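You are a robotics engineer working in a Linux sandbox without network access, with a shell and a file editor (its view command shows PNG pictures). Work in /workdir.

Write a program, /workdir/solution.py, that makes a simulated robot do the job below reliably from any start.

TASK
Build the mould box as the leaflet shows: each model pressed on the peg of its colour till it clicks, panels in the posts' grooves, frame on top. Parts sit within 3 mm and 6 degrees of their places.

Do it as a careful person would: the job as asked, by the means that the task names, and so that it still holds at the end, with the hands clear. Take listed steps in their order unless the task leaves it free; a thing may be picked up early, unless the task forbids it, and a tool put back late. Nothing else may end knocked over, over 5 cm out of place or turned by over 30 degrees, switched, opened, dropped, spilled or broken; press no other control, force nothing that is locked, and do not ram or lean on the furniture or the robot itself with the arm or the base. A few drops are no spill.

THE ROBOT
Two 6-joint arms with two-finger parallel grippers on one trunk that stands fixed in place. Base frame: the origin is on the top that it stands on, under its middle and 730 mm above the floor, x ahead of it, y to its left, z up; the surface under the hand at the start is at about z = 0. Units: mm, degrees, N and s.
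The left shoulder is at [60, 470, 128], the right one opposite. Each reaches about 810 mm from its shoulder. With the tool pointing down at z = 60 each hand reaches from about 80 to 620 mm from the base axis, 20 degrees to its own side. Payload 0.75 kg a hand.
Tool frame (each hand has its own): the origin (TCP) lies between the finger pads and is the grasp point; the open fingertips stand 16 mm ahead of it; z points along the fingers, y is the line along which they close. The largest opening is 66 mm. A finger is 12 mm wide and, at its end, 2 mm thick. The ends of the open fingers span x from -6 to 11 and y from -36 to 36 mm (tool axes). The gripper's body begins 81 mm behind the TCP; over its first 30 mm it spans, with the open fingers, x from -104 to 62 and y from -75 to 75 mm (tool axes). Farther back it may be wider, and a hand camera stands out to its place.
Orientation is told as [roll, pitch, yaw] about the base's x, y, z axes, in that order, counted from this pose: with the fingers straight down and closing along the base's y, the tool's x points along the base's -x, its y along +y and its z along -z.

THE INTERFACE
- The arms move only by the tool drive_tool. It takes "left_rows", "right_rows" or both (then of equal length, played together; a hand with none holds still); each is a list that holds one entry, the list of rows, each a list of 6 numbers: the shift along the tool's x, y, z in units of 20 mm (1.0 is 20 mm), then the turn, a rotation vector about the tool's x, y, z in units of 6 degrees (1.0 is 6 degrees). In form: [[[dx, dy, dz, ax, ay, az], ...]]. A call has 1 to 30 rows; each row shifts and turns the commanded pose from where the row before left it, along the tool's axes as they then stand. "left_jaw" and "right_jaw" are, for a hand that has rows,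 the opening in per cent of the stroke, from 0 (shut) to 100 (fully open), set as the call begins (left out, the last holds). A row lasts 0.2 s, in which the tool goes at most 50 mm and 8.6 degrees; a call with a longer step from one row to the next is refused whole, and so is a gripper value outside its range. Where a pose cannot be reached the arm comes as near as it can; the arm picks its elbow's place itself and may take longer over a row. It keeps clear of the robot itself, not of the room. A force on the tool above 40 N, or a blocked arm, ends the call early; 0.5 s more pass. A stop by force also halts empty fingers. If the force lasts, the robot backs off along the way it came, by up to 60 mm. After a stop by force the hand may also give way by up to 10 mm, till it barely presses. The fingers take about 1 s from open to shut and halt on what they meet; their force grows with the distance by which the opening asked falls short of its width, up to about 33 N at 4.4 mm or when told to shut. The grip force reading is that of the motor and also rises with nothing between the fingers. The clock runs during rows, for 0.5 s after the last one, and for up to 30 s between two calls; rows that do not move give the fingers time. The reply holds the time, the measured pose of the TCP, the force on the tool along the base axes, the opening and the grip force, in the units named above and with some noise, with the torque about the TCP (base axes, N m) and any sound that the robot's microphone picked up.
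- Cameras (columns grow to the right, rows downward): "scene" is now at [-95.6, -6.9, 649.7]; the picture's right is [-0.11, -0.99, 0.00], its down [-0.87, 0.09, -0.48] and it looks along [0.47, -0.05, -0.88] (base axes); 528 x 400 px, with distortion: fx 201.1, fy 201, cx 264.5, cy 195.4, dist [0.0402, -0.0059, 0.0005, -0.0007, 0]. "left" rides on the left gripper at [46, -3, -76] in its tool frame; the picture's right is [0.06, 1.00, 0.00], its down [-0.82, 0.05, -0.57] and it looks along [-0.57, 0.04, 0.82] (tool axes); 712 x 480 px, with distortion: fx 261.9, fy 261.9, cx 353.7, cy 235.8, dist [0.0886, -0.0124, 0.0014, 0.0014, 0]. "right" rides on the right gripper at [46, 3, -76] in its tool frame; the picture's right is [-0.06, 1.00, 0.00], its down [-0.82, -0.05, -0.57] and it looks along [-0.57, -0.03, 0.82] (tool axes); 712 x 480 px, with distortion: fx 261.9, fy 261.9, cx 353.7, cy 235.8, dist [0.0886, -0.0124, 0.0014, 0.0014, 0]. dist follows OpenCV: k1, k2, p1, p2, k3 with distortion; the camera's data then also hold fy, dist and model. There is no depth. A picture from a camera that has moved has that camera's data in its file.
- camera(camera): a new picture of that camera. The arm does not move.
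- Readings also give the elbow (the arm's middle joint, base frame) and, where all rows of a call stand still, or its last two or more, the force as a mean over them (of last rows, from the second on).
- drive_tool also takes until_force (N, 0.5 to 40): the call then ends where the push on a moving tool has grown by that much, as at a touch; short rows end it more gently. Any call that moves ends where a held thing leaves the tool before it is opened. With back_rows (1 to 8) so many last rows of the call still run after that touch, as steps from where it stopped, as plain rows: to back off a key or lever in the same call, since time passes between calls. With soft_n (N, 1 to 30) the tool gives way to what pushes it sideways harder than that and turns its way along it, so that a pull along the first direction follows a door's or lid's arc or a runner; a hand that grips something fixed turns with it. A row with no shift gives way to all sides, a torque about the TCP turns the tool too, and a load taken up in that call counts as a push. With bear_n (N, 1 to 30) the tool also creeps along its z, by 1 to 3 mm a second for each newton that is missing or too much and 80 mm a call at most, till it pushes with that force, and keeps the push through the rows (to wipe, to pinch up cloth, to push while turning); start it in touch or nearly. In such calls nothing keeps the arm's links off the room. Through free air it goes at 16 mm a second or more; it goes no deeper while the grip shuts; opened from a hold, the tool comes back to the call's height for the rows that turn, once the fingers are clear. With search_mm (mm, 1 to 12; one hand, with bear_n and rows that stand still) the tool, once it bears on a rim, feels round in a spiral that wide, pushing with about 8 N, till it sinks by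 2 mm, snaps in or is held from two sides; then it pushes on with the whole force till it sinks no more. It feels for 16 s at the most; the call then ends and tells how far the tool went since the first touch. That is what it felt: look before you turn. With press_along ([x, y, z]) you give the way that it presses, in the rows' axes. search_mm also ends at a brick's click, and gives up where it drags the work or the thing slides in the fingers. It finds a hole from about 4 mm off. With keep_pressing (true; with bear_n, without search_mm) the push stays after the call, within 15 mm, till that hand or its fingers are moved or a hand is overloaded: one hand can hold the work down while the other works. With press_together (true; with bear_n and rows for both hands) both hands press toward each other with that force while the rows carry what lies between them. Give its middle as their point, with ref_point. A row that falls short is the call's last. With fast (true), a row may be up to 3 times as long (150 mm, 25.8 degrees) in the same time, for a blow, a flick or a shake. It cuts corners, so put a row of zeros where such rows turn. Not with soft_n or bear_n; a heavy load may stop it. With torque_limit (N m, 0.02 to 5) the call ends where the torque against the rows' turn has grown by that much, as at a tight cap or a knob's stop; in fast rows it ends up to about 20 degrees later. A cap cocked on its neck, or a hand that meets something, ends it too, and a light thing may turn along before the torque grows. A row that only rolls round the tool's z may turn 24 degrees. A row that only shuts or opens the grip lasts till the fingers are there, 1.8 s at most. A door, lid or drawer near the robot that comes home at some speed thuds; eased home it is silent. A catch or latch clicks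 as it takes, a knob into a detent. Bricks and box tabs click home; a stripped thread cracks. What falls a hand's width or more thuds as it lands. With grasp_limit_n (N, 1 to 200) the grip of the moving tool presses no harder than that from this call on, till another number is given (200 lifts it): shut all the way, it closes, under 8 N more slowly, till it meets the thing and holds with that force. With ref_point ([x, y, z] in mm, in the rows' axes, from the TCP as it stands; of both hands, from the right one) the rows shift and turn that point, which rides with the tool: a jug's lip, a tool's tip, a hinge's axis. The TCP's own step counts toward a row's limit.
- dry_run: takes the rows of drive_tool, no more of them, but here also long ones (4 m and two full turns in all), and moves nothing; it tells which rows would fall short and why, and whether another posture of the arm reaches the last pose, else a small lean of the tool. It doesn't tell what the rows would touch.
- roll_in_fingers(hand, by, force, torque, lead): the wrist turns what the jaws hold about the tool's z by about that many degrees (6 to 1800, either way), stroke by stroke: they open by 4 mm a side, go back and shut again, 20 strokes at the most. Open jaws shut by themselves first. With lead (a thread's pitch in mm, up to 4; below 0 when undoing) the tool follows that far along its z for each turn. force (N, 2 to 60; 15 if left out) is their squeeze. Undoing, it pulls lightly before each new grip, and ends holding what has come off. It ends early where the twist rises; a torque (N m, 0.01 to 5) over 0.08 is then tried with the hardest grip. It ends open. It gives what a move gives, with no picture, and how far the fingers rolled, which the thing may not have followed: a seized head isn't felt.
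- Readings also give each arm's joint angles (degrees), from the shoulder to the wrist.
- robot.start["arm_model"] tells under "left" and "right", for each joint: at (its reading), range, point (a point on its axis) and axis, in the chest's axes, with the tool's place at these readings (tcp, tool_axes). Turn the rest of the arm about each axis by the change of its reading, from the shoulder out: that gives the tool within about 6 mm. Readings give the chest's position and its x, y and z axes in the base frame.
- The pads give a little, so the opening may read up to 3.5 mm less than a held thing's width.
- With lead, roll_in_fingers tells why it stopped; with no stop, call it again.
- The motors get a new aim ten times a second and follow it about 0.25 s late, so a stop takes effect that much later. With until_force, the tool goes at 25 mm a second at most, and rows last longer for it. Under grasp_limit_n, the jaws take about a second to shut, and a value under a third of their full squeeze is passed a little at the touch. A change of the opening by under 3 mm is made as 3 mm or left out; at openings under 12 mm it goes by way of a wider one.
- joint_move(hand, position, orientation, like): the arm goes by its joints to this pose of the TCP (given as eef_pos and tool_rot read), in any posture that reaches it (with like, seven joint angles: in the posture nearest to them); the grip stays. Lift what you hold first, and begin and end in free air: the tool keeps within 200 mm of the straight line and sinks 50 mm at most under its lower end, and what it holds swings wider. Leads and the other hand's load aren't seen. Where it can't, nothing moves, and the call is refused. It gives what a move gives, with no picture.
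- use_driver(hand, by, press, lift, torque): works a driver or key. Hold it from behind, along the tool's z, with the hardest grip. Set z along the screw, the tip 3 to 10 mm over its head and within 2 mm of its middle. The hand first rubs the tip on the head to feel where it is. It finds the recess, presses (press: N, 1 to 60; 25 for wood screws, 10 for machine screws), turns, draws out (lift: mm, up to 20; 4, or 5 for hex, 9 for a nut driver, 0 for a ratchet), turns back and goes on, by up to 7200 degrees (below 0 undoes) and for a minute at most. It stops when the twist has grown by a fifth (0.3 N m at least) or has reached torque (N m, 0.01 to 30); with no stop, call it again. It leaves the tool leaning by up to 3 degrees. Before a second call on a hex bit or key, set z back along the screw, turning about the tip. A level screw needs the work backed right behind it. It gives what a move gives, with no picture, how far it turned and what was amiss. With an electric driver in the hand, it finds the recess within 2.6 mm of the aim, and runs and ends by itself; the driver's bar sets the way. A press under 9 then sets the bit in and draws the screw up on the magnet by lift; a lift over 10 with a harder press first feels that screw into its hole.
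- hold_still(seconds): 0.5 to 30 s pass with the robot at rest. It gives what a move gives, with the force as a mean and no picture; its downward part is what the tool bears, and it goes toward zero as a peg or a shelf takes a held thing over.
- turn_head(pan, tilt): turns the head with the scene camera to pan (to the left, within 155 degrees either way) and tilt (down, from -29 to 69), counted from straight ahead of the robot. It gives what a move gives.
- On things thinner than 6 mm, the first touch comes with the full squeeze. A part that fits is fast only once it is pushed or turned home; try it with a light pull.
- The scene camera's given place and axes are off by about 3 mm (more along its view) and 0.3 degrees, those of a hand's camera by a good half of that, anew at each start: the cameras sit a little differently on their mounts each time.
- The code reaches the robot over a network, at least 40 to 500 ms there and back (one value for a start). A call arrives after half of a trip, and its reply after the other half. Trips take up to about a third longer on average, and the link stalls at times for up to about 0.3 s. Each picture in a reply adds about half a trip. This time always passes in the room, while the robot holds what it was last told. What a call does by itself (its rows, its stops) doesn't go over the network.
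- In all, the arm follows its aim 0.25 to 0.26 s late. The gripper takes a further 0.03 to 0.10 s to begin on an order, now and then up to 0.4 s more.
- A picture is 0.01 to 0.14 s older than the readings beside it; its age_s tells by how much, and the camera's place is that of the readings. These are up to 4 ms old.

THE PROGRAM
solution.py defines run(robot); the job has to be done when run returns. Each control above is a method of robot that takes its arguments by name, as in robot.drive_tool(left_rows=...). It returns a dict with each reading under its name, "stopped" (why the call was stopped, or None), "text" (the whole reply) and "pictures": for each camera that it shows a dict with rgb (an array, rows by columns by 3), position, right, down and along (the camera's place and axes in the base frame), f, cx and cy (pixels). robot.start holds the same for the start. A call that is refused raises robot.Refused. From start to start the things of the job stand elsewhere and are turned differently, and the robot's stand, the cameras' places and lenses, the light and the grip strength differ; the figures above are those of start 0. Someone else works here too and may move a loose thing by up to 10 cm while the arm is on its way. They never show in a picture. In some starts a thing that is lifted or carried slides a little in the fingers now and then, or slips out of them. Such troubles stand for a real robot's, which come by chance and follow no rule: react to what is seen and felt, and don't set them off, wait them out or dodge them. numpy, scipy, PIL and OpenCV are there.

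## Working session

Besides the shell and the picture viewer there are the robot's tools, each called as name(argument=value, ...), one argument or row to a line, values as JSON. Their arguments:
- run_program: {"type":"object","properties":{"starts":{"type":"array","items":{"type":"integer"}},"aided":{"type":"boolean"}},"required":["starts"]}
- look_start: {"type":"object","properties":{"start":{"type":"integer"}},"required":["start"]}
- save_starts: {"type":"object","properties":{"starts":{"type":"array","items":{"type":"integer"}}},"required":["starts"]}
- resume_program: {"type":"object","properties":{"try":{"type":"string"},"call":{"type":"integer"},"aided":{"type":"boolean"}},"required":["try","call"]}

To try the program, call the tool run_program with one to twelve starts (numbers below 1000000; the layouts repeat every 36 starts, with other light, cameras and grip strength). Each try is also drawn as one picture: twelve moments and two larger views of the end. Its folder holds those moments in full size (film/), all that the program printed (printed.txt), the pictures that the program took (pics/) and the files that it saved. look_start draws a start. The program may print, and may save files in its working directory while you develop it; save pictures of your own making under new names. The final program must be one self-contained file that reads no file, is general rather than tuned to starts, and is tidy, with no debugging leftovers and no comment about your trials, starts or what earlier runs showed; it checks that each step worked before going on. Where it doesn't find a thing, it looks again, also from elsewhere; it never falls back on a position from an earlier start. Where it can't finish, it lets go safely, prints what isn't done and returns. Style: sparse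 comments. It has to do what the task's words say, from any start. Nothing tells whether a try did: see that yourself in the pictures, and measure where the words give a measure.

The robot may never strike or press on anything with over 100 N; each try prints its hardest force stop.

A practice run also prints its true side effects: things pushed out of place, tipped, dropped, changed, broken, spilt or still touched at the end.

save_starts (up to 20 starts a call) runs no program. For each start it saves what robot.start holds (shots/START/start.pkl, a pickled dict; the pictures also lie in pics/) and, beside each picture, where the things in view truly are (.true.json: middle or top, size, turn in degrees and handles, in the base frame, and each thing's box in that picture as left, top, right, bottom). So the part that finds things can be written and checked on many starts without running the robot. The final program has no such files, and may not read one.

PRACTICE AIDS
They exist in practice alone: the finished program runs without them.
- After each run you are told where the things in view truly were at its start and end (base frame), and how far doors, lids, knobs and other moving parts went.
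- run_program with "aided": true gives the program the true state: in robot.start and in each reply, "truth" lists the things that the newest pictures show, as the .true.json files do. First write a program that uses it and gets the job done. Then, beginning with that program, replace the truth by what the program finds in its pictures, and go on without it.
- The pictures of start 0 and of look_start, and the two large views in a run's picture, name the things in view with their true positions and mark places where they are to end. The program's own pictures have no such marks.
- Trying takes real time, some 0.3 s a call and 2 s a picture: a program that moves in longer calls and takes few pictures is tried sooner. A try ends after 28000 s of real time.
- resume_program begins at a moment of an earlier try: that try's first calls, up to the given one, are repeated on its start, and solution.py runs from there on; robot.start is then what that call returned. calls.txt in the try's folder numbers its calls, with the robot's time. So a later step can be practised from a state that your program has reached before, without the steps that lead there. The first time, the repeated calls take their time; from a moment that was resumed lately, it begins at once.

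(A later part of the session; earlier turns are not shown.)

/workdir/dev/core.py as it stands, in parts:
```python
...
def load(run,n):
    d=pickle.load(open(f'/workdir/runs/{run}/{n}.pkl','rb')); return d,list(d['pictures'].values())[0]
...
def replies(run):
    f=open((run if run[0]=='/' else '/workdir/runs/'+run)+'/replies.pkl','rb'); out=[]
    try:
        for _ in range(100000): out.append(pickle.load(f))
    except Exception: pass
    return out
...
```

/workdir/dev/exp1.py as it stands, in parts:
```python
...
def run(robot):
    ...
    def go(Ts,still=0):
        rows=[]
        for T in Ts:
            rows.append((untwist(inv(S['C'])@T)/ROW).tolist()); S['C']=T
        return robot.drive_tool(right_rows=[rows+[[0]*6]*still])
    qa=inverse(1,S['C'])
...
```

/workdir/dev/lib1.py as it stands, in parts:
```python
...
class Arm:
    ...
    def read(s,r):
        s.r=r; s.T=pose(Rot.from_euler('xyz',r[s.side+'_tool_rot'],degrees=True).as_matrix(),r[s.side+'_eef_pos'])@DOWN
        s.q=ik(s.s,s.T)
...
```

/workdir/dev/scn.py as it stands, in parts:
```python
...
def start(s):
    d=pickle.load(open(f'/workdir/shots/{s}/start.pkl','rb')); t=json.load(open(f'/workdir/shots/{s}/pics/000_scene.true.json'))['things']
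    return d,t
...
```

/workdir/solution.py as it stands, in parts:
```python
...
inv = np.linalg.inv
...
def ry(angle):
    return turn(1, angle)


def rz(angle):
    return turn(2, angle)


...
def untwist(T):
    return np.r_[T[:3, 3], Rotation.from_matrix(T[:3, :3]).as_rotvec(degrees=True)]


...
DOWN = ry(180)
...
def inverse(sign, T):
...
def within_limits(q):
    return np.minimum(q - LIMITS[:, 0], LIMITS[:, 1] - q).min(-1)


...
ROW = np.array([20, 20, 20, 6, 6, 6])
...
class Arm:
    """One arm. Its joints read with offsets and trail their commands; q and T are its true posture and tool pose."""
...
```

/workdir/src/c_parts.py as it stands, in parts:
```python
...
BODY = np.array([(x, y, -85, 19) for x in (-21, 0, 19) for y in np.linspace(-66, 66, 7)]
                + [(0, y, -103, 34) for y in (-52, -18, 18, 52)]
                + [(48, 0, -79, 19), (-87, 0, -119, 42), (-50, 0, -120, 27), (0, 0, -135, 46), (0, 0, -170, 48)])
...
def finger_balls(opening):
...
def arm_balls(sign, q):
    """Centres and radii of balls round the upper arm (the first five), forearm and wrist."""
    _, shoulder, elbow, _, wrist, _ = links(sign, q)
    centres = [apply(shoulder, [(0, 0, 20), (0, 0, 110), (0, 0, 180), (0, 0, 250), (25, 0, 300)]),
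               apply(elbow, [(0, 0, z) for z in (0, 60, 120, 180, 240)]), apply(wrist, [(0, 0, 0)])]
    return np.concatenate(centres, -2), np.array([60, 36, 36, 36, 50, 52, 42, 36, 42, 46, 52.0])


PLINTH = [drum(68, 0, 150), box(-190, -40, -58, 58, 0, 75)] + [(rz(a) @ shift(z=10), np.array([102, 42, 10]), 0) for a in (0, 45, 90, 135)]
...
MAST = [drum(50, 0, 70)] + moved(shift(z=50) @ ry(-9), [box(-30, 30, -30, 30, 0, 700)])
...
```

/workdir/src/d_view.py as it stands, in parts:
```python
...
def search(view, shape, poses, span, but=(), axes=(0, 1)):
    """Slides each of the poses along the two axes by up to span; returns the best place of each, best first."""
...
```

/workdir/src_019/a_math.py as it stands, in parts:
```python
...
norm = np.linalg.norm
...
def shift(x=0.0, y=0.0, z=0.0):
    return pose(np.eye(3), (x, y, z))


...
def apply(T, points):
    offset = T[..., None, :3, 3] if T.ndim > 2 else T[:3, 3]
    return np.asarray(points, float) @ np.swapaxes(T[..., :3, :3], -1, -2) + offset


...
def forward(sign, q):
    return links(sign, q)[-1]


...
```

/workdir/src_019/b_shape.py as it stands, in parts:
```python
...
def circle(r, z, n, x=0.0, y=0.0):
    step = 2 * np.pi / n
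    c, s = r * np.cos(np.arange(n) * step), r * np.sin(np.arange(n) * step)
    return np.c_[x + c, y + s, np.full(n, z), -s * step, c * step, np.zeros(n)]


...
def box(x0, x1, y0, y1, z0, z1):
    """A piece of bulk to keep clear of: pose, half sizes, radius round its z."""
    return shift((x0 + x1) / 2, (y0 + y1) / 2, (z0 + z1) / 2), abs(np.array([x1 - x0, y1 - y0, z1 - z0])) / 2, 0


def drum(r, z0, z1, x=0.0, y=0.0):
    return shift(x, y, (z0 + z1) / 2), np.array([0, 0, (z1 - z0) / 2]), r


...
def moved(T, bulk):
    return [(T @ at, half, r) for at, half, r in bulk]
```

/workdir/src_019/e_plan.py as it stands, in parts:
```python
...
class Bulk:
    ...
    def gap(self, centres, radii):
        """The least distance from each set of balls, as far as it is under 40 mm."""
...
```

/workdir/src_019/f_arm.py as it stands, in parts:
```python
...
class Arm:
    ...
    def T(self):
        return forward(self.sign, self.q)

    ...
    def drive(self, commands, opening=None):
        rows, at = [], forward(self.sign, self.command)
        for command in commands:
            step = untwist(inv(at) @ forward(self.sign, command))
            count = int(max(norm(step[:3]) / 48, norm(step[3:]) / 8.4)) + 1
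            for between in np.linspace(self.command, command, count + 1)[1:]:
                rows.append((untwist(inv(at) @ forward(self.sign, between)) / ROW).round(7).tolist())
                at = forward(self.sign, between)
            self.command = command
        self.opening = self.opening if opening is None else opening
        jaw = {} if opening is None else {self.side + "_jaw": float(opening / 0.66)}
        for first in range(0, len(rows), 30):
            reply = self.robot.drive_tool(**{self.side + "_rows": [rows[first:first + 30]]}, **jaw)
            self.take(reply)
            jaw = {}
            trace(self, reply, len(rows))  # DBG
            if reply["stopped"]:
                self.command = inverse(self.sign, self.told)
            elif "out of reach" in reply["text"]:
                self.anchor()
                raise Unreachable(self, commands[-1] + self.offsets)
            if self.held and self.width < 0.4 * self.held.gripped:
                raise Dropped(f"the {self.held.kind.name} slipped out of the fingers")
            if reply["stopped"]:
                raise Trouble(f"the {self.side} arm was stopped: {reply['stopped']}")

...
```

```bash
cd /workdir && cat dev/core.py dev/why.py dev/plans.py; cat dev/mock.py
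```

```text
import glob,pickle,json,sys,os
def _load0(parts='abc'):
    for f in sorted(glob.glob('/workdir/src/*.py')):
        if os.path.basename(f)[0] in parts: exec(compile(open(f).read(),f,'exec'),globals())
_load0(os.environ.get('PARTS','abcdefghi'))
np.set_printoptions(precision=2,suppress=True,linewidth=170)
def load(run,n):
    d=pickle.load(open(f'/workdir/runs/{run}/{n}.pkl','rb')); return d,list(d['pictures'].values())[0]
def canvas(rgb,z=2,gain=1.):
    return cv2.resize((255*np.clip(gain*rgb[...,::-1]/255.,0,1)**.7).astype(np.uint8),None,fx=z,fy=z,interpolation=cv2.INTER_CUBIC)
def dots(im,uv,z=2,col=(0,255,0),r=1.):
    for u in (np.asarray(uv)+.5)*z-.5:
        if abs(u).max()<1e4: cv2.circle(im,tuple((u*16).astype(int)),int(16*r),col,-1,cv2.LINE_AA,4)
    return im
def crop(im,c,h,z):
    x,y=(np.array(c)*z).astype(int); h=int(h*z)
    p=cv2.copyMakeBorder(im,2*h,2*h,2*h,2*h,0); x=np.clip(x,-h,im.shape[1]+h-1); y=np.clip(y,-h,im.shape[0]+h-1)
    return p[y+h:y+3*h,x+h:x+3*h].copy()
def sheet(ims,nc,name='a'):
    h=max(i.shape[0] for i in ims); w=max(i.shape[1] for i in ims)
    ims=[cv2.copyMakeBorder(i,0,h-i.shape[0],0,w-i.shape[1],0) for i in ims]
    while len(ims)%nc: ims.append(ims[0]*0)
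    cv2.imwrite(f'/workdir/view/{name}.png',np.vstack([np.hstack(ims[i:i+nc]) for i in range(0,len(ims),nc)]))

def replies(run):
    f=open((run if run[0]=='/' else '/workdir/runs/'+run)+'/replies.pkl','rb'); out=[]
    try:
        for _ in range(100000): out.append(pickle.load(f))
    except Exception: pass
    return out
_PF={}
def picfile(run,call):
    run=run if run[0]=='/' else '/workdir/runs/'+run
    if run not in _PF:
        R=replies(run); calls=[i for i,r in enumerate(R) if i and r[0]=='camera']
        files=sorted((f for f in glob.glob(run+'/pics/*.png') if int(os.path.basename(f).split('_')[0])>0),key=lambda f:int(os.path.basename(f).split('_')[0]))
        _PF[run]=dict(zip(calls,files[len(files)-len(calls):] if len(files)>len(calls)+1 else files))
    return _PF[run][call]

# ---- replaying states
def note(*a): pass
def show(*a): pass
def check(*a): pass
def checkpoint(*a): pass
KINDS={k.name:k for k in MODELS+[BASE,POST,FRAME,LEAFLET,LONG,SHORT,RACK]}
NAMES={"base":"mould base","post":"corner post","frame":"tie frame","long panel":"long side panel","short panel":"short side panel","cask":"model cask","buoy":"model buoy","capstan":"model capstan"}
def state(run,n,robot=None):
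    class L(pickle.Unpickler):
        def persistent_load(s,key): return robot if key=='robot' else KINDS[key[5:]] if key.startswith('kind') else globals()[key[6:]]
    return L(open(f'/workdir/runs/{run}/state{n}.pkl','rb')).load()
def states(run): return sorted(int(os.path.basename(f)[5:-4]) for f in glob.glob(f'/workdir/runs/{run}/state*.pkl'))
def picture(run,R,n):
    p=dict(list(R[n][2]['pictures'].values())[0]); p['rgb']=cv2.imread(picfile(run,n))[...,::-1]; return p
def truth_of(r,thing):
    c=[t for t in r['truth'] if t['name']==NAMES[thing.kind.name]]
    return min(c,key=lambda t:norm(np.array(t['centre'])-thing.middle)) if c else None
from core import *
def why(job,th):
    kind=th.kind
    for arm in job.arms:
        sp=job.space(arm,th); P=Planner(kind,[sp],kind.grips); T=(th.T@P.holds).reshape(-1,4,4); op=kind.grips[0].opening
        ok=(T[:,2,2]<-.45)&(abs(T[:,2,1])<.3); idx=np.flatnonzero(ok); T=T[ok]
        ways=[shift(z=h)@T for h in np.linspace(0,40,4)]+[T@BACKED]; q=inverse(sp.sign,np.stack(ways,1))
        spare=sp.spare(q).min(1); gap,height=(v.reshape(-1,5).min(1) for v in sp.room(q.reshape(-1,6),op))
        for i in np.argsort(-np.minimum(spare,np.minimum(gap,height+10)))[:7]:
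            print(arm.side,'grip',idx[i]//len(kind.same),'lean %.0f roll %.0f'%(angle_between(T[i,:3,2],(0,0,-1)),np.degrees(np.arcsin(T[i,2,1]))),'spare %.0f gap %.0f h %.1f'%(spare[i],gap[i],height[i]),q[i,0].round(),q[i,4].round())
if __name__=='__main__':
    job=state(sys.argv[1],int(sys.argv[2])); th=job.of_kind(KINDS[sys.argv[3]])[0]; print(th.T); why(job,th)
    print([ (t.kind.name,t.middle.round()) for t in job.things if norm(t.middle-th.middle)<250])
from fake import *
for s in map(int,sys.argv[1:]):
    j=fake(s); t0=time.time(); txt=[]
    for kind in MODELS+[POST,LONG,SHORT,FRAME]:
        for t in sorted(j.of_kind(kind),key=lambda t:-abs(t.middle[1])):
            hops=[]
            for hop in range(4):
                try: c=j.plan(t)
                except Trouble: hops.append('FAIL'); t.seat=[i for i in range(4) if i not in[u.seat for u in j.of_kind(kind)]][0]; t.put(j.base.T@kind.seats[t.seat],j.base); break
                hops.append(('R' if c.sign>0 else 'L')+f'{c.cost:.1f}'); t.put(c.goal); t.seat=c.seat
                if c.seat is not None: break
            txt.append(kind.name[:4]+':'+'>'.join(hops))
    print(s,' '.join(txt),f'{time.time()-t0:.0f}s',flush=True)
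import sys,runpy,time
sys.path.insert(0,'/workdir/dev')
from plantest import *
COL={'base':(112,112,114),'post':(50,53,58),'cask':(95,70,135),'buoy':(135,50,45),'capstan':(140,122,55),'long panel':(45,78,100),'short panel':(45,78,100),'frame':(145,72,40),'slotted block':(125,98,65),'leaflet':(150,150,150)}
def facets(h):
    H=ConvexHull(h); return h[H.simplices],H.equations[:,:3]
_F={}
def render(cam,pic,items):
    k=2; w,h=pic['rgb'].shape[1::-1]; im=np.full((h*k,w*k,3),160,np.uint8); back=inv(cam)
    def poly(P,c):
        p=apply(back,P); out=[]
        for a,b in zip(p,np.roll(p,-1,0)):
            if a[2]>10: out.append(a)
            if (a[2]>10)!=(b[2]>10): out.append(a+(b-a)*(10-a[2])/(b[2]-a[2]))
        if len(out)<3: return
        p=np.array(out); uv=((p[:,:2]/p[:,2:]*[pic['f'],pic['fy']]+[pic['cx'],pic['cy']])+.5)*k-.5
        cv2.fillConvexPoly(im,(np.clip(uv,-3e4,3e4)*16).astype(np.int32),tuple(map(float,c)),cv2.LINE_8,4)
    poly(np.c_[rectangle(180,330,270,0),np.zeros(4)],(75,115,95))
    todo=[]
    for layer,T,hull,c in items:
        key=id(hull)
        if key not in _F: _F[key]=(hull,*facets(hull))
        _,tri,n=_F[key]; tri=tri@T[:3,:3].T+T[:3,3]; n=n@T[:3,:3].T
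        d=norm(tri.mean((0,1))-cam[:3,3]); vis=((cam[:3,3]-tri[:,0])*n).sum(1)>0
        for t,m in zip(tri[vis],n[vis]): todo.append(((layer,m[2]>.9 if layer==0 else 0,-d),t,np.array(c)*(.72+.28*m@[.25,.35,.9])))
    for _,t,c in sorted(todo,key=lambda e:e[0]): poly(t,c)
    im=cv2.resize(im,(w,h),interpolation=cv2.INTER_AREA)+np.random.normal(0,1.2,(h,w,3))
    return np.clip(im,0,255).astype(np.uint8)
DISCS=[(np.vstack([circle(12,z,24,x)[:,:3] for z in(0,.4)]),COL[n]) for x,n in((-38,'buoy'),(0,'cask'),(38,'capstan'))]
FLOOR=block(-95,95,-75,75,-15,-10); lean=ry(26.5)
BARS=[apply(lean,block(-.5,0,*e)) for e in[(y-1.5,y+1.5,14,276) for y in(-101,1,102)]+[(-200,200,144.5,147.5),(-194,-106,34,106)]]
class Robot:
    class Refused(Exception): pass
    def __init__(s,st,faults=''):
        s.first,_=start(st%36); s.W=world(st%36); s.rng=np.random.default_rng(st); s.faults=faults; s.t=0; s.n=0; s.text=''
        s.A={}
        for h,sg in(('left',-1),('right',1)):
            T=pose(Rotation.from_euler('xyz',s.first[h+'_tool_rot'],degrees=True).as_matrix(),s.first[h+'_eef_pos'])@DOWN
            s.A[h]=dict(sg=sg,C=T,q=inverse(sg,T),off=s.rng.normal(size=6)*[1,1,1,1.5,1.5,2.5],nom=inv(T)@camera_pose(s.first['pictures'][h]),err=twist(s.rng.normal(size=6)*[1.5,1.5,1.5,.15,.15,.15]),w=66.,held=None)
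        s.base=[w for w in s.W if w[0] is BASE][0]
        s.start=s.reply(); s.start['pictures']={c:s.shot(c) for c in('scene','left','right')}
    def true(s,a): return forward(a['sg'],a['q']+a['off'])
    def shot(s,c):
        pic=dict(s.first['pictures'][c]); pic['dist']=np.zeros(5); items=[]
        if c=='scene': cam=camera_pose(pic)
        else:
            a=s.A[c]; T=forward(a['sg'],a['q'])@a['nom']; cam=s.true(a)@a['nom']@a['err']
            pic.update(position=T[:3,3],right=T[:3,0],down=T[:3,1],along=T[:3,2]); items+=[(4,s.true(a),h,(35,35,35)) for h in finger_shape(max(a['w'],0)).hulls]
        for k,T,_ in s.W:
            items+=[(0 if k in(BASE,LEAFLET,RACK) else 2,T,h,COL[k.name]) for h in k.shape.hulls]
            if k is BASE: items+=[(-1,T,FLOOR,(95,95,95))]+[(1,T,h,c) for h,c in DISCS]
            if k is LEAFLET: items+=[(1,T,h,(70,70,70)) for h in BARS]
        pic['rgb']=render(cam,pic,items); return pic
    def reply(s,stopped=None):
        r=dict(time=round(s.t,1),stopped=stopped,text=s.text,pictures={},heard='snap' if s.text else None); s.text=''
        for h,a in s.A.items():
            T=forward(a['sg'],a['q']); r[h+'_eef_pos']=list(T[:3,3].round(1)); r[h+'_tool_rot']=list(Rotation.from_matrix((T@DOWN)[:3,:3]).as_euler('xyz',degrees=True).round(1))
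            r[h+'_force']=[0,0,0]; r[h+'_joint angles']=list(np.insert(a['q'],2,0).round(1)); r[h+'_grip_width']=a['w']
        return r
    def sunk(s,w):
        k,T,_=w; b=inv(s.base[1]); low=apply(T,k.shape.corners)[:,2].min()
        for S in k.seats:
            d=apply(b@T,k.shape.middle)-apply(S,k.shape.middle)
            if norm(d[:2])<1.3: return -d[2],True
            if norm(d[:2])<9: return k.entry-d[2],False
        return -low,False
    def step(s,a):
        c=inverse(a['sg'],a['C']); _,_,el,_,wr,tl=links(a['sg'],c)
        c=c-(SAG.T*[np.degrees(jacobian(a['sg'],c,T[:3,3])[2])/1000 for T in(el,wr,tl,tl@shift(100))]).sum(0)*1.03
        assert within_limits(c)>-9,('limit',c)
        old=a['q']; a['q']=np.clip(old,c-PLAY*1.03,c+PLAY*1.03)+s.rng.normal(size=6)*.01
        if a['held'] and not a.get('fresh'):
            w,local=a['held']; k=w[0]; T=s.true(a)@local; b=s.base[1]
            foot=lambda T:apply(T,k.shape.middle)-[0,0,1]*np.array(k.shape.middle) if k not in MODELS else T[:3,3]
            ds=[foot(T)-foot(b@S) for S in k.seats]; d=min(ds,key=lambda d:norm(d[:2])); fix=np.zeros(3)
            if norm(d[:2])<9 and d[2]<k.entry:
                if norm(d[:2])<.8 and d[2]<k.entry-.3: a['in']=True
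                if a.get('in'):
                    fix=-d*[1,1,d[2]<0]
                    if k in MODELS and d[2]<-4: s.text='snap'
                else: fix[2]=k.entry-d[2]
            else:
                a['in']=False; fix[2]=max(0,-apply(T,k.shape.corners)[:,2].min())
            if fix.any():
                J=jacobian(a['sg'],a['q']+a['off'],foot(T))[:3]; C=np.diag(np.array([1,1e-3 if norm(fix)<4 else 1,1,1,1,.1])/STIFFNESS)
                a['q']=a['q']+C@J.T@np.linalg.solve(J@C@J.T,fix)
        if a['held']: a['held'][0][1]=s.true(a)@a['held'][1]
    def drive_tool(s,**k):
        s.n+=1; s.t+=.7; stopped=None
        for h,a in s.A.items():
            rows=k.get(h+'_rows',[[]])[0]; assert len(rows)<=30; a['rows']=len(rows); a['T0']=s.true(a)
            if h+'_jaw' in k:
                assert 0<=k[h+'_jaw']<=100.0001
                a['w']=k[h+'_jaw']*.66; a['held']=None; T=s.true(a)
                if a['w']==0:
                    for w in s.W:
                        p=apply(inv(w[1])@T,[2.5,0,11])
                        if w[0].grips and Bulk(w[0].bulk).gap(p[None,None],np.zeros(1))[0]<2:
                            g=min(((norm(change(S@g.T,inv(w[1])@T)),i,S@g.T,g) for i,(S,g) in enumerate(itertools.product(w[0].same,w[0].grips))))
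                            e=untwist(inv(T)@w[1]@g[2]); 
                            if w[0] not in MODELS: w[1]=T@twist(e*[1,0,1,0,1,0])@inv(g[2])
                            a['held']=(w,inv(T)@w[1]); a['w']=g[3].width-1; a['fresh']=True; break
            if 'bear_n' in k and rows and a['held']:
                w,local=a['held']; b=s.base[1]
                S=min(w[0].seats,key=lambda S:norm(apply(inv(b)@w[1],w[0].shape.middle)-apply(S,w[0].shape.middle)))
                w[1]=shift(*(apply(b@S,w[0].shape.middle)-apply(w[1],w[0].shape.middle)))@w[1]; a['q']=inverse(a['sg'],w[1]@inv(local))-a['off']; s.text='sound: click'; rows=[]
            for row in rows:
                d=np.array(row)*ROW; assert norm(d[:3])<=50 and norm(d[3:])<=8.6,d
                a['C']=a['C']@twist(d); s.t+=.2; s.step(a)
            if rows and h+'_jaw' not in k: a['fresh']=False
            if a['held'] and len(rows)>8:
                w,local=a['held']
                if 's' in s.faults and s.rng.random()<.15: print('MOCK slide',w[0].name); a['held']=(w,shift(s.rng.normal()*2,0,4)@ry(s.rng.normal()*4)@local); s.step(a)
                if 'd' in s.faults and s.rng.random()<.1:
                    B=Bulk(bulk(s.W,w)+PLINTHS)
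                    for _ in range(200):
                        p=w[1][:3,3]*[1,1,0]+s.rng.normal(size=3)*[50,50,0]
                        if B.gap(p[None,None]+[0,0,8],np.array([w[0].shape.radius]))[0]>0: break
                    w[1]=shift(*p)@rz(s.rng.random()*360)@w[0].rests[0 if w[0] in MODELS else -1]; a['held']=None; a['w']=0; stopped='the held thing left'; print('MOCK drop',w[0].name,p)
            if 'm' in s.faults and len(rows)>8 and s.rng.random()<.02:
                loose=[w for w in s.W if w[0] in MODELS+[POST,FRAME,BASE] and not any(b['held'] and b['held'][0] is w for b in s.A.values()) and (w is s.base or norm(w[1][:2,3]-s.base[1][:2,3])>100)]
                w=loose[s.rng.integers(len(loose))]; fam=[v for v in s.W if v is w or w is s.base and norm(v[1][:2,3]-w[1][:2,3])<90 and not any(b['held'] and b['held'][0] is v for b in s.A.values())]
                B=Bulk(MAST+PLINTHS+SURROUNDINGS+[p for v in s.W if not any(v is f for f in fam) for p in moved(v[1],v[0].bulk)])
                for _ in range(30):
                    M=shift(*s.rng.uniform(-70,70,2))
                    if B.gap(apply(M@w[1],w[0].shape.corners)[None],np.zeros(1))[0]>15:
                        for v in fam: v[1]=M@v[1]
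                        print('MOCK move',w[0].name,M[:2,3]); break
        return s.reply(stopped)
    def joint_move(s,hand,position,orientation,like=None):
        a=s.A[hand]; a['C']=pose(Rotation.from_euler('xyz',orientation,degrees=True).as_matrix(),position)@DOWN; a['rows']=9; s.step(a); return s.reply()
    def hold_still(s,seconds): return s.reply()
    def turn_head(s,pan,tilt): return s.reply()
    def camera(s,camera):
        s.n+=1; p=s.shot(camera); cv2.imwrite(f'pics/{s.n:03d}_{camera}.png',p['rgb'][...,::-1]); return {'pictures':{camera:p}}
if __name__=='__main__':
    st=int(sys.argv[1]); d=f'/tmp/mock{st}'; os.system(f'rm -rf {d}; mkdir -p {d}/pics'); os.chdir(d)
    r=Robot(st,''.join(sys.argv[2:])); runpy.run_path('/workdir/solution.py')['run'](r)
    for k,T,_ in r.W:
        if k.seats: print(k.name,min(norm(apply(inv(r.base[1])@T,k.shape.middle)-apply(S,k.shape.middle)) for S in k.seats).round(1),end='; ')
```

```bash
cd /workdir && cat > dev/t1.py <<'EOF'
from core import *
import re
for run in sorted(glob.glob('/workdir/runs/0[12]*_start*')):
    if not os.path.exists(run+'/replies.pkl'): continue
    R=replies(run)
    for n,r in enumerate(R[1:],1):
        if 'out of reach' in r[2].get('text',''):
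            side='right' if 'right_rows' in r[1] else 'left'; sg=1 if side=='right' else -1
            q=np.delete(r[2][side+'_joint angles'],2); T=forward(sg,q)
            balls=np.vstack([finger_balls(r[2][side+'_grip_width']),BODY]); hand=apply(T,balls[:,:3])
            arm,radii=arm_balls(sg,q)
            g=[Bulk([p]).gap(hand[None],balls[:,3])[0] for p in moved(shift(60,-470*sg),PLINTH)]
            own=(norm(hand[:,None]-arm[None,:5],axis=-1)-radii[:5]-balls[:,3:]).min(0)
            print(os.path.basename(run),n,q,T[:3,3],'plinth',np.round(g),'own',own.round(), re.search(r'\(row.*',r[2]['text']).group(0)[:70])
EOF
cd dev && python3 t1.py
```

```text
014_start13 121 [  33.8   -0.4  145.9   33.7   73.4 -156.3] [ 107.69 -310.29   43.97] plinth [29. 40. 40. 35. 35. 40.] own [ 41.  97. 128. 176. 189.] (row 1: the arm would meet the robot's body; short by 4.0 mm and 0.0 d
014_start13 123 [  33.8   -0.3  145.9   33.7   73.4 -156.3] [ 107.57 -310.37   43.75] plinth [29. 40. 40. 34. 34. 40.] own [ 41.  97. 128. 176. 189.] (row 1: the arm would meet the robot's body; short by 11.0 mm and 1.0 
014_start13 124 [  33.1   -0.1  145.8   33.1   74.9 -155.9] [ 106.35 -314.09   46.28] plinth [27. 40. 40. 33. 33. 40.] own [ 39.  96. 126. 173. 187.] (row 4: the arm would meet the robot's body; short by 4.0 mm and 0.0 d
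014_start13 125 [  32.1    0.8  145.3   32.    76.7 -155.2] [ 106.83 -319.05   48.08] plinth [27. 40. 40. 30. 30. 40.] own [ 38.  95. 125. 171. 184.] (row 5: the arm would meet the robot's body; short by 4.0 mm and 0.0 d
014_start13 137 [  27.2    2.   141.5   27.1   89.5 -152.5] [ 113.2  -340.38   77.44] plinth [33. 40. 40. 40. 40. 40.] own [ 40.  91. 116. 156. 165.] (row 3: the arm would meet the robot's body; short by 7.0 mm and 1.0 d
014_start13 138 [  24.     6.2  137.9   23.9   98.  -150.2] [ 123.12 -354.2    93.3 ] plinth [38. 40. 40. 40. 40. 40.] own [ 52.  89. 117. 151. 155.] (row 9: the arm would meet the robot's body; short by 6.0 mm and 1.0 d
019_start2 119 [ 88.   -8.2 147.7 -36.5  78.6 125.8] [ 180.45 -357.17   73.09] plinth [17. 40. 40. 40. 40. 40.] own [ 29.  92. 142. 201. 213.] (row 25: the arm would meet the robot's body; short by 4.0 mm and 0.0 
020_start13 123 [ 36.6  -4.2 147.   31.7  68.7  28.1] [ 111.35 -310.09   39.11] plinth [28. 40. 40. 35. 35. 40.] own [ 42. 118. 175. 222. 232.] (row 1: the arm would meet the robot's body; short by 9.0 mm and 1.0 d
020_start13 126 [  33.3    0.4  145.7   33.3   73.6 -156.5] [ 108.83 -312.08   42.47] plinth [29. 40. 40. 33. 33. 40.] own [ 42.  97. 128. 175. 189.] (row 12: the arm would meet the robot's body; short by 6.0 mm and 0.0 
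020_start13 130 [  44.7  -10.9  151.1   30.9   62.2 -143.9] [  93.53 -309.19   34.78] plinth [14. 40. 40. 30. 30. 40.] own [ 30. 109. 149. 200. 218.] (row 2: the arm would meet the robot's body; short by 7.0 mm and 0.0 d
020_start13 135 [123.3   0.6 145.3 -29.9  68.7 154. ] [  61.76 -303.75   28.45] plinth [34. 39. 40. 40. 37. 39.] own [ 48. 103. 137. 185. 200.] (row 3: the arm would meet the robot's body; short by 6.0 mm and 0.0 d
020_start13 140 [124.4   2.6 144.9 -30.   67.6 -24.5] [  56.89 -302.06   21.88] plinth [38. 38. 40. 40. 36. 37.] own [ 54. 129. 181. 226. 233.] (row 3: the arm would meet the robot's body; short by 6.0 mm and 0.0 d
020_start3 50 [ 70.8  -5.6 143.7 -16.3  72.2 132.1] [ 154.89 -359.8    41.77] plinth [29. 40. 40. 22. 34. 40.] own [ 39. 105. 152. 201. 214.] (row 2: the arm would meet the robot's body; short by 11.0 mm and 0.0 
020_start3 55 [ 84.9  -9.2 149.4 -21.4  65.  -28.9] [ 137.1  -348.96   30.47] plinth [16. 40. 40. 21. 21. 40.] own [ 32. 117. 171. 220. 232.] (row 2: the arm would meet the robot's body; short by 4.0 mm and 0.0 d
020_start3 61 [ 83.6  14.5 140.  -23.4  79.2 148.2] [ 150.3  -363.87   21.48] plinth [40. 40. 40. 14. 17. 40.] own [ 55. 108. 134. 177. 187.] (row 3: the arm would meet the robot's body; short by 4.0 mm and 0.0 d
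```

```bash
cd /workdir && ls dev; grep -rn "dry_run" dev/*.py | head; cat runs/020_start3/calls.txt | tail -5 | cut -c1-300
```

```text
build.py
bundle.py
calfit.py
calset.pkl
calset.py
cam1.py
core.py
ed.py
exp1.py
exp2.py
exp3.py
exp4.py
exp5.py
fake.py
fits.py
fric.py
fric2.py
fric3.py
gbase.py
ggrip.py
gmodel.py
gpost.py
grest.py
ih2.py
ih3.py
ih4.py
ikfit.py
inhand.pkl
inhand.py
j1.py
j2.py
j3.py
j4.py
j5.py
j6.py
lag1.py
lag2.py
lg.sh
lib0.py
lib1.py
m1.py
mock.py
noise.py
plans.py
plantest.py
prof.pkl
prof.py
prof2.py
ramp.py
scn.py
seat.py
seated.py
show.py
st1.py
t.py
t1.py
t2.py
tab.py
tail.py
top.py
v0.py
watch.py
why.py
58 205.7 s drive_tool
59 208.1 s drive_tool
60 208.2 s camera
61 209.9 s drive_tool
62 210.7 s joint_move
```

```bash
cd /workdir && cat > dev/exp6.py <<'EOF'


import pickle, time
def run(robot):
    rng = np.random.default_rng(int(abs(robot.start["left_eef_pos"][0]) * 10))
    arms = [Arm(robot, "right"), Arm(robot, "left")]
    out, t0 = [], time.time()
    for it in range(60000):
        if len(out) >= 900 or time.time() - t0 > 420:
            break
        arm = arms[0]
        way = rng.uniform(0, 360)
        R = rz(way) @ ry(rng.uniform(0, 62)) @ rz(-way + rng.uniform(0, 360)) @ DOWN
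        if abs(R[2, 1]) > 0.3:
            continue
        z = rng.choice([12, 14, 20, 50, 80, 110, 150])
        if rng.random() < 0.7:
            a = np.radians(rng.uniform(-15, 115)); u = np.array([np.cos(a), np.sin(a), 0]); c = np.array([60, -470, z]); r0, r1 = 260, 100
        else:
            a = np.radians(rng.uniform(-110, 40)); u = np.array([np.cos(a), np.sin(a), 0]); c = np.array([0, 0, z]); r0, r1 = 230, 70
        qs = inverse(1, np.array([shift(*(c + r * u)) @ R for r in np.linspace(r0, r1, 24)]))
        ok = within_limits(qs) > -3
        n = 24 if ok.all() else ok.argmin()
        if n < 10 or abs(np.diff(qs[:n], axis=0)).max() > 15:
            continue
        high = inverse(1, shift(*(c + r0 * u + [0, 0, 200 - z])) @ R)
        if within_limits(high) < -3 or abs(high - qs[0]).max() > 80:
            continue
        path = list(np.linspace(arm.command, high, 6)[1:]) + list(qs[:n])
        at, rows = forward(1, arm.command), []
        for q in path:
            rows.append((untwist(inv(at) @ forward(1, q)) / ROW).round(6).tolist()); at = forward(1, q)
        try:
            reply = robot.dry_run(right_rows=[rows])
        except robot.Refused as e:
            print("refused", e); continue
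        out.append((np.array(path), reply["text"]))
        if len(out) < 2:
            print({k: v for k, v in reply.items() if k != "text"}.keys())
    pickle.dump(out, open("dry.pkl", "wb"))
    print(len(out), time.time() - t0)
EOF
cat src/a_*.py src/b_*.py src/c_*.py src/d_*.py src/e_*.py src/f_*.py dev/exp6.py | grep -v '# DBG' > solution.py && python3 -c "compile(open('solution.py').read(),'s','exec')"; cp -r src src_020
```

```text
(no output)
```

run_program(
  starts=[3,13],
  aided=true,
)

```text
start 3: the program ran to its end; ended at 103 s after 777 calls; force stops 0; side effects: none; picture: runs/021_start3/film.png
truly, at the start (base frame, mm): mould base middle [326.0, -18.0, 12.0], turned -15.0 degrees; corner post middle [223.0, 230.0, 36.0], turned 135.0 degrees; corner post middle [165.0, -78.0, 36.0], turned 128.0 degrees; corner post middle [150.0, 213.0, 36.0], turned 68.0 degrees; corner post middle [263.0, 293.0, 36.0], turned -28.0 degrees; short side panel middle [302.0, 186.0, 34.0], turned -73.0 degrees; short side panel middle [336.0, 197.0, 34.0], turned -73.0 degrees; long side panel middle [371.0, 208.0, 34.0], turned -73.0 degrees; long side panel middle [405.0, 219.0, 34.0], turned -73.0 degrees; tie frame middle [408.0, -265.0, 6.0], turned -105.0 degrees; model buoy middle [126.0, -183.0, 13.0], turned 117.0 degrees; model cask middle [156.0, -376.0, 11.0], turned 123.0 degrees; model capstan middle [284.0, -275.0, 12.0], turned 91.0 degrees; slotted block middle [354.0, 202.0, 11.0], turned -73.0 degrees; mould box leaflet middle [617.0, 1.0, 133.0], turned -89.0 degrees; silicone tub middle [650.0, -370.0, 65.0], turned -90.0 degrees
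truly, at the end (base frame, mm): mould base middle [326.0, -18.0, 12.0], turned -15.0 degrees; corner post middle [223.0, 230.0, 36.0], turned 135.0 degrees; corner post middle [165.0, -78.0, 36.0], turned 128.0 degrees; corner post middle [150.0, 213.0, 36.0], turned 68.0 degrees; corner post middle [263.0, 293.0, 36.0], turned -28.0 degrees; short side panel middle [302.0, 186.0, 34.0], turned -73.0 degrees; short side panel middle [336.0, 197.0, 34.0], turned -73.0 degrees; long side panel middle [371.0, 208.0, 34.0], turned -73.0 degrees; long side panel middle [405.0, 219.0, 34.0], turned -73.0 degrees; tie frame middle [408.0, -265.0, 6.0], turned -105.0 degrees; model buoy middle [126.0, -183.0, 13.0], turned 117.0 degrees; model cask middle [156.0, -376.0, 11.0], turned 123.0 degrees; model capstan middle [284.0, -275.0, 12.0], turned 91.0 degrees; slotted block middle [354.0, 202.0, 11.0], turned -73.0 degrees; mould box leaflet middle [617.0, 1.0, 133.0], turned -89.0 degrees; silicone tub middle [650.0, -370.0, 65.0], turned -90.0 degrees
dict_keys(['stopped', 'every row is in reach', 'truth', 'pictures'])
775 420.03802037239075

start 13: the program ran to its end; ended at 89 s after 800 calls; force stops 0; side effects: none; picture: runs/021_start13/film.png
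truly, at the start (base frame, mm): mould base middle [201.0, 39.0, 12.0], turned -117.0 degrees; corner post middle [399.0, 7.0, 36.0], turned 124.0 degrees; corner post middle [442.0, 251.0, 36.0], turned -162.0 degrees; corner post middle [394.0, 349.0, 36.0], turned -43.0 degrees; corner post middle [427.0, 155.0, 36.0], turned 50.0 degrees; short side panel middle [270.0, 228.0, 34.0], turned -83.0 degrees; short side panel middle [306.0, 233.0, 34.0], turned -83.0 degrees; long side panel middle [341.0, 237.0, 34.0], turned -83.0 degrees; long side panel middle [377.0, 241.0, 34.0], turned -83.0 degrees; tie frame middle [275.0, -210.0, 6.0], turned 92.0 degrees; model buoy middle [139.0, -243.0, 13.0], turned -154.0 degrees; model cask middle [414.0, -251.0, 11.0], turned 155.0 degrees; model capstan middle [88.0, -309.0, 12.0], turned -12.0 degrees; slotted block middle [323.0, 235.0, 11.0], turned -83.0 degrees; mould box leaflet middle [578.0, -19.0, 133.0], turned -94.0 degrees; model paint pot middle [662.0, 356.0, 24.0], turned -78.0 degrees
truly, at the end (base frame, mm): mould base middle [201.0, 39.0, 12.0], turned -117.0 degrees; corner post middle [399.0, 7.0, 36.0], turned 124.0 degrees; corner post middle [442.0, 251.0, 36.0], turned -162.0 degrees; corner post middle [394.0, 349.0, 36.0], turned -43.0 degrees; corner post middle [427.0, 155.0, 36.0], turned 50.0 degrees; short side panel middle [270.0, 228.0, 34.0], turned -83.0 degrees; short side panel middle [306.0, 233.0, 34.0], turned -83.0 degrees; long side panel middle [341.0, 237.0, 34.0], turned -83.0 degrees; long side panel middle [377.0, 241.0, 34.0], turned -83.0 degrees; tie frame middle [275.0, -210.0, 6.0], turned 92.0 degrees; model buoy middle [139.0, -243.0, 13.0], turned -154.0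 degrees; model cask middle [414.0, -251.0, 11.0], turned 155.0 degrees; model capstan middle [88.0, -309.0, 12.0], turned -12.0 degrees; slotted block middle [323.0, 235.0, 11.0], turned -83.0 degrees; mould box leaflet middle [578.0, -19.0, 133.0], turned -94.0 degrees; model paint pot middle [662.0, 356.0, 24.0], turned -78.0 degrees
dict_keys(['stopped', 'right hand would fall short', 'truth', 'pictures'])
798 420.3105437755585
```

```bash
cd /workdir/dev && cat > t1.py <<'EOF'
from core import *
import re,collections
D=[d for s in(3,13) for d in pickle.load(open(f'/workdir/runs/021_start{s}/dry.pkl','rb'))]
for p,t in D[:6]: print(len(p),t[:600],'\n')
print(collections.Counter(re.sub(r'[\d.]+','#',m) for p,t in D for m in re.findall(r'\(row [^;]*',t)).most_common(10))
EOF
python3 t1.py
```

```text
29 every row is in reach 

29 right hand would fall short: row 28, 29 (row 28: the arm would meet the robot's body; short by 6.0 mm and 0.0 degrees; no clear posture reaches the last pose from here) 

29 every row is in reach 

29 right hand would fall short: row 17, 18, 19, 20, 21, 22, 23, 24, 25, 26, 27, 28, 29 (row 17: the arm would meet the robot's body; short by 9.0 mm and 0.0 degrees; no clear posture reaches the last pose from here) 

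23 right hand would fall short: row 15, 16, 17, 18, 19, 20, 21, 22, 23 (row 15: the arm would meet the robot's body; short by 3.0 mm and 0.0 degrees; no clear posture reaches the last pose from here) 

29 right hand would fall short: row 21, 22, 23, 24, 25, 26, 27, 28, 29 (row 21: the arm would meet the robot's body; short by 6.0 mm and 0.0 degrees; no clear posture reaches the last pose from here) 

[("(row #: the arm would meet the robot's body", 1206)]
```

```bash
cd /workdir/dev && cat > t1.py <<'EOF'
from core import *
import re,collections
D=[d for s in(3,13) for d in pickle.load(open(f'/workdir/runs/021_start{s}/dry.pkl','rb'))]
B=[];F=[]
for p,t in D:
    m=re.search(r'\(row (\d+):.*?short by ([\d.]+) mm',t)
    if not m: F+=list(p[5:]); continue
    k=int(m.group(1))-1
    if k<=5: continue
    step=norm(forward(1,p[k])[:3,3]-forward(1,p[k-1])[:3,3]); s=float(m.group(2))
    B.append(p[k]+(p[k-1]-p[k])*s/step); F+=list(p[5:max(k-2,5)])
B,F=np.array(B),np.array(F); pickle.dump((B,F),open('body.pkl','wb'))
T=forward(1,B); near=norm(T[:,:2,3]-(60,-470),axis=1)<norm(T[:,:2,3],axis=1)
print(len(B),near.sum(),len(F))
im=np.full((700,1100,3),255,np.uint8)
for q,t,nr in zip(B,T,near):
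    z=t[2,3]; c=cv2.applyColorMap(np.uint8([[min(255,z*1.7)]]),cv2.COLORMAP_JET)[0,0].tolist()
    cv2.circle(im,(int(330-t[1,3]*1.2-100),int(400-t[0,3]*1.2)),2,c,-1)
for c in((0,0),(60,-470)): cv2.circle(im,(int(230-c[1]*1.2),int(400-c[0]*1.2)),4,(0,0,0),-1)
cv2.imwrite('../view/a.png',im[50:600])
EOF
python3 t1.py
```

```text
1201 911 24915
```

View /workdir/view/a.png

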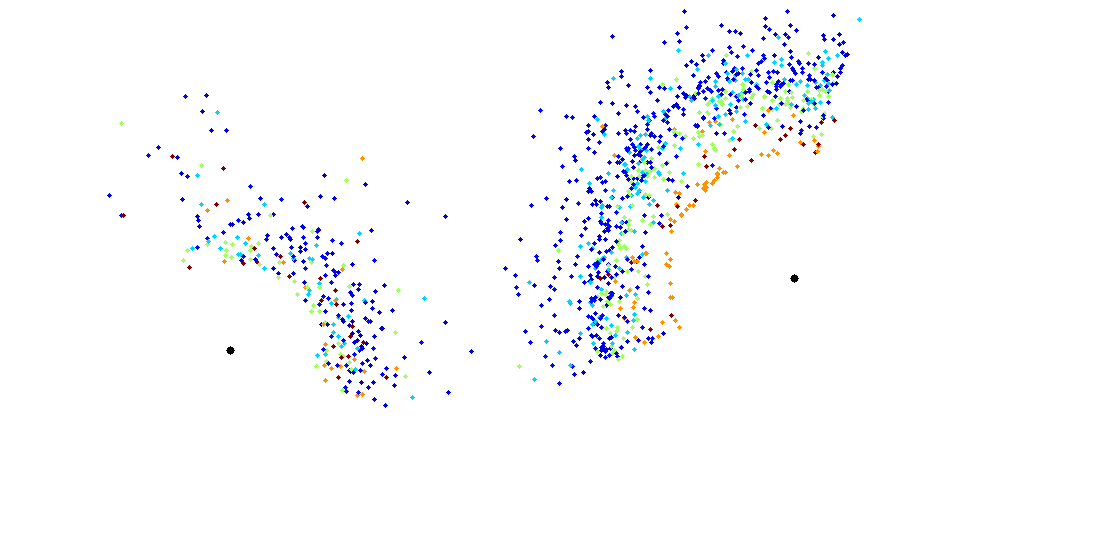

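```bash
cd /workdir/dev && cat > t1.py <<'EOF'
from core import *
B,F=pickle.load(open('body.pkl','rb'))
T=forward(1,B); near=norm(T[:,:2,3]-(60,-470),axis=1)<norm(T[:,:2,3],axis=1)
def sd(P,piece):
    A,h,r=piece; o=abs((P-A[:3,3])@A[:3,:3])-h
    side=np.hypot(np.maximum(o[...,0],0),np.maximum(o[...,1],0))-r+np.minimum(o[...,:2].max(-1),0)
    return np.hypot(np.maximum(side,0),np.maximum(o[...,2],0))+np.minimum(np.maximum(side,o[...,2]),0)
Tn=shift(-60,470)@T[near]; q=B[near]
balls=np.vstack([finger_balls(66),BODY]); P=apply(Tn,balls[:,:3])
def gaps(x,full=False):
    hx,hy,h,d,r,h2=x[:6]
    pieces=[box(-200,hx,-hy,hy,-50,h),drum(r,0,h2)]
    g=np.array([sd(P,p)-balls[:,3] for p in pieces])
    return g if full else g.min((0,2))
for x0 in([102,102,79,0,70,150],[120,120,30,0,100,100]):
    s=least_squares(lambda x:gaps(x),x0,loss='soft_l1',f_scale=3); print(s.x,np.percentile(s.fun,[1,10,25,50,75,90,99]))
    g=gaps(s.x,True); import collections
    print(collections.Counter(g.min(2).argmin(0)),collections.Counter(g.min(0).argmin(1)).most_common(12),len(balls))
# nearest-point scatter: TCP
im=np.full((500,1000,3),255,np.uint8)
for t in Tn:
    p=t[:3,3]; 
    c=cv2.applyColorMap(np.uint8([[np.clip(128+ 160*(t[:2,2]@p[:2]/norm(p[:2])),0,255)]]),cv2.COLORMAP_JET)[0,0].tolist()
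    cv2.circle(im,(int(norm(p[:2])*3.5),int(480-p[2]*2.6+np.random.normal()*3)),2,c,-1)
cv2.imwrite('../view/a.png',im[:,250:])
EOF
python3 t1.py
```

```text
[106.62  98.69  78.03   0.    46.92 160.04] [-29.61 -15.53  -7.85  -0.37   5.66  11.07  17.23]
Counter({np.int64(0): 789, np.int64(1): 122}) [(np.int64(86), 79), (np.int64(85), 60), (np.int64(80), 49), (np.int64(74), 49), (np.int64(60), 46), (np.int64(52), 45), (np.int64(66), 44), (np.int64(53), 34), (np.int64(5), 32), (np.int64(54), 32), (np.int64(58), 31), (np.int64(59), 29)] 90
[  105.62    82.5     39.91 12262.46   108.46    89.86] [-17.48 -10.08  -5.39   0.05   4.68   8.58  42.11]
Counter({np.int64(1): 842, np.int64(0): 69}) [(np.int64(85), 80), (np.int64(60), 71), (np.int64(80), 70), (np.int64(66), 61), (np.int64(74), 58), (np.int64(86), 57), (np.int64(5), 45), (np.int64(4), 36), (np.int64(52), 29), (np.int64(0), 28), (np.int64(1), 26), (np.int64(35), 20)] 90
```

```bash
cd /workdir/dev && cat > t1.py <<'EOF'
from core import *
import collections
B,F=pickle.load(open('body.pkl','rb'))
T=forward(1,B); near=norm(T[:,:2,3]-(60,-470),axis=1)<norm(T[:,:2,3],axis=1)
Tn=shift(-60,470)@T[near]; q=B[near]
def sd(P,piece):
    A,h,r=piece; o=abs((P-A[:3,3])@A[:3,:3])-h
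    side=np.hypot(np.maximum(o[...,0],0),np.maximum(o[...,1],0))-r+np.minimum(o[...,:2].max(-1),0)
    return np.hypot(np.maximum(side,0),np.maximum(o[...,2],0))+np.minimum(np.maximum(side,o[...,2]),0)
b0=np.array([(2.5,34,16,0),(-15,46,-30,5),(15,46,-30,5),(-24,52,-58,5),(26,52,-58,5),(-21,66,-85,19),(19,66,-85,19),(-21,0,-85,19),(19,0,-85,19),(-87,15,-105,25),(-87,15,-130,25),(0,52,-103,34),(48,0,-79,19)],float)
def gaps(x,full=False):
    b=x[8:].reshape(-1,4); b=np.vstack([b,b*[1,-1,1,1]]); P=apply(Tn,b[:,:3])
    a,d,h,m,r2,h2,hx,hy=x[:8]
    u=np.stack([P[...,0]-a,P[...,1]-a,(P[...,0]+P[...,1])*.7071-d],-1).max(-1)
    g1=np.hypot(np.maximum(u,0),np.maximum(P[...,2]-h,0))+np.minimum(np.maximum(u,P[...,2]-h),0)
    Q=apply(rz(-q[:,0])@Tn,b[:,:3])
    g2=sd(Q,box(-hx,hx,-hy,hy,0,h2))
    g=np.array([g1,g2])-b[:,3]-m
    return g if full else g.min((0,2))
for x0 in([102,102,20,25,0,150,40,50],[90,90,75,10,0,150,40,50],[102,102,50,20,0,150,30,50]):
    x0=np.r_[x0,b0.ravel()]; w=np.r_[np.full(8,.01),np.full(b0.size,.15)]
    s=least_squares(lambda x:np.r_[gaps(x),(x-x0)*w],x0,loss='soft_l1',f_scale=2,max_nfev=60); r=s.fun[:len(q)]; print(s.x[:8],np.percentile(r,[1,10,25,50,75,90,99]))
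    g=gaps(s.x,True)
    print(collections.Counter(g.min(2).argmin(0).tolist()),sorted(collections.Counter((g.min(0).argmin(1)%len(b0)).tolist()).items()))
print(s.x[8:].reshape(-1,4).round())
EOF
time python3 t1.py
```

```text
[137.8  144.96 121.59 -42.27  -0.   208.16  74.88  66.31] [-17.85  -7.2   -2.77   0.1    2.44   4.47   9.79]
Counter({0: 835, 1: 76}) [(0, 241), (1, 54), (2, 131), (3, 123), (4, 79), (5, 53), (6, 57), (8, 19), (9, 21), (10, 38), (11, 32), (12, 63)]
[132.36 140.24 117.26 -37.64   0.   189.14  63.68  82.43] [-18.86  -7.12  -2.56  -0.01   2.43   4.57  10.15]
Counter({0: 835, 1: 76}) [(0, 250), (1, 73), (2, 127), (3, 76), (4, 104), (5, 54), (6, 66), (8, 20), (9, 31), (10, 32), (11, 34), (12, 44)]
[135.59 142.9  120.18 -37.73   0.   194.38  69.03  77.98] [-17.87  -7.63  -2.57   0.04   2.33   4.56  11.85]
Counter({0: 827, 1: 84}) [(0, 259), (1, 150), (2, 147), (3, 1), (4, 71), (5, 58), (6, 66), (8, 3), (9, 23), (10, 36), (11, 38), (12, 59)]
[[   1.   33.   -3.   23.]
 [ -26.   56.  -41.   10.]
 [  23.   62.  -39.    8.]
 [ -24.   52.  -58.    6.]
 [  42.   69.  -53.   -6.]
 [ -13.   76.  -88.   13.]
 [  11.   70.  -91.   17.]
 [ -21.   -0.  -85.   19.]
 [  17.    1.  -83.   21.]
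 [ -83.   14. -104.   19.]
 [-129.   26. -119.    0.]
 [  -4.   35. -102.   37.]
 [  39.    3.  -98.   27.]]
real	1m34.649s
user	1m31.107s
sys	0m20.811s
```

```bash
cd /workdir/dev && cat > t1.py <<'EOF'
from core import *
import collections
B,F=pickle.load(open('body.pkl','rb'))
T=forward(1,B); near=norm(T[:,:2,3]-(60,-470),axis=1)<norm(T[:,:2,3],axis=1)
Tn=shift(-60,470)@T[near]; q=B[near]
def sd(P,piece):
    A,h,r=piece; o=abs((P-A[:3,3])@A[:3,:3])-h
    side=np.hypot(np.maximum(o[...,0],0),np.maximum(o[...,1],0))-r+np.minimum(o[...,:2].max(-1),0)
    return np.hypot(np.maximum(side,0),np.maximum(o[...,2],0))+np.minimum(np.maximum(side,o[...,2]),0)
b=np.vstack([finger_balls(66),BODY]); P=apply(Tn,b[:,:3])
def gaps(x,full=False):
    a,d,h,m,r2,h2=x
    u=np.stack([P[...,0]-a,P[...,1]-a,(P[...,0]+P[...,1])*.7071-d],-1).max(-1)
    g1=np.hypot(np.maximum(u,0),np.maximum(P[...,2]-h,0))+np.minimum(np.maximum(u,P[...,2]-h),0)
    g=np.array([g1,sd(P,drum(r2,0,h2))])-b[:,3]-m
    return g if full else g.min((0,2))
for x0 in([102,102,70,15,60,150],[120,120,90,0,80,170]):
    s=least_squares(gaps,x0,loss='soft_l1',f_scale=2,max_nfev=60); r=s.fun; print(s.x,np.percentile(r,[1,10,25,50,75,90,99]))
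g=gaps(s.x,True); k=g.min(0).argmin(1)
for i in np.unique(k):
    if (k==i).sum()>8: print(i,b[i].round(),(k==i).sum(),np.percentile(r[k==i],[10,50,90]).round(), g.min(2).argmin(0)[k==i].mean().round(1))
# mast
Tm=T[~near]; Pm=apply(Tm,b[:,:3]); ar,rad=arm_balls(1,B[~near])
g=np.minimum(Bulk(MAST).gap(Pm,b[:,3]),Bulk(MAST).gap(ar,rad)); print('mast',np.percentile(g,[1,10,25,50,75,90,99]))
for z in np.unique(Tm[:,2,3].round(-1)): print(z,np.percentile(g[Tm[:,2,3].round(-1)==z],[10,50,90]))
EOF
time python3 t1.py
```

```text
[120.44 126.81  82.44 -11.19  58.12 169.48] [-28.25 -11.26  -5.41   0.07   3.87   6.24  15.51]
[120.46 126.83  82.46 -11.21  58.14 169.49] [-28.25 -11.26  -5.42   0.07   3.87   6.25  15.51]
0 [-1. 34. 14.  1.] 12 [-2.  2.  3.] 0.0
1 [ -1. -34.  14.   1.] 21 [-6.  3. 15.] 0.0
4 [ 6. 34. 14.  1.] 18 [-11.  -0.   4.] 0.0
5 [  6. -34.  14.   1.] 32 [-14.   0.  12.] 0.0
18 [-4. 38.  0.  3.] 11 [2. 5. 7.] 0.0
19 [ -4. -38.   0.   3.] 10 [-2.  4.  7.] 0.0
23 [  8. -38.   0.   3.] 10 [2. 4. 7.] 0.0
28 [ 9. 39. -7.  4.] 9 [-7.  3.  6.] 0.0
36 [ -9.  43. -24.   7.] 10 [-3.  1.  7.] 0.0
40 [ 11.  43. -24.   7.] 14 [-3.  2.  7.] 0.0
41 [ 11. -43. -24.   7.] 10 [-4.  4.  6.] 0.0
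42 [-12.  45. -34.   9.] 11 [2. 7. 8.] 0.1
43 [-12. -45. -34.   9.] 17 [-15.   4.   7.] 0.1
46 [ 14.  45. -34.   9.] 19 [-4.  5.  8.] 0.1
47 [ 14. -45. -34.   9.] 12 [-1.  3.  7.] 0.2
48 [-15.  47. -45.  10.] 15 [-5.  1. 11.] 0.3
49 [-15. -47. -45.  10.] 21 [-3.  1.  5.] 0.2
52 [ 19.  47. -45.  10.] 46 [-11.  -2.   9.] 0.2
53 [ 19. -47. -45.  10.] 34 [-8.  3.  8.] 0.1
54 [-19.  48. -57.  10.] 42 [-7.  1.  4.] 0.1
55 [-19. -48. -57.  10.] 41 [-4.  2.  5.] 0.1
58 [ 22.  48. -57.  10.] 38 [-6.  1.  5.] 0.0
59 [ 22. -48. -57.  10.] 39 [-4.  0.  5.] 0.2
60 [-21. -66. -85.  19.] 28 [-9. -5.  2.] 0.1
66 [-21.  66. -85.  19.] 23 [-16.  -2.   5.] 0.2
67 [  0. -66. -85.  19.] 10 [-5. -0.  5.] 0.1
73 [  0.  66. -85.  19.] 16 [-6. -3.  2.] 0.2
74 [ 19. -66. -85.  19.] 41 [-12.  -6.   4.] 0.2
80 [ 19.  66. -85.  19.] 42 [-18.  -7.   4.] 0.1
84 [   0.   52. -103.   34.] 11 [-28. -12.  -5.] 0.1
85 [ 48.   0. -79.  19.] 47 [-10.  -1.   4.] 0.1
86 [ -87.    0. -119.   42.] 81 [-28.  -9.   2.] 0.5
mast [-48.85 -33.77 -26.55 -17.72  -6.09   0.99   6.21]
10.0 [-26.54  -8.93   2.03]
20.0 [-29.19 -12.72   1.88]
50.0 [-32.73 -15.32   1.59]
80.0 [-31.8  -23.78 -16.69]
110.0 [-35.56 -26.56 -19.96]
150.0 [-47.51 -34.09 -26.71]
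real	0m11.086s
user	0m9.309s
sys	0m1.923s
```

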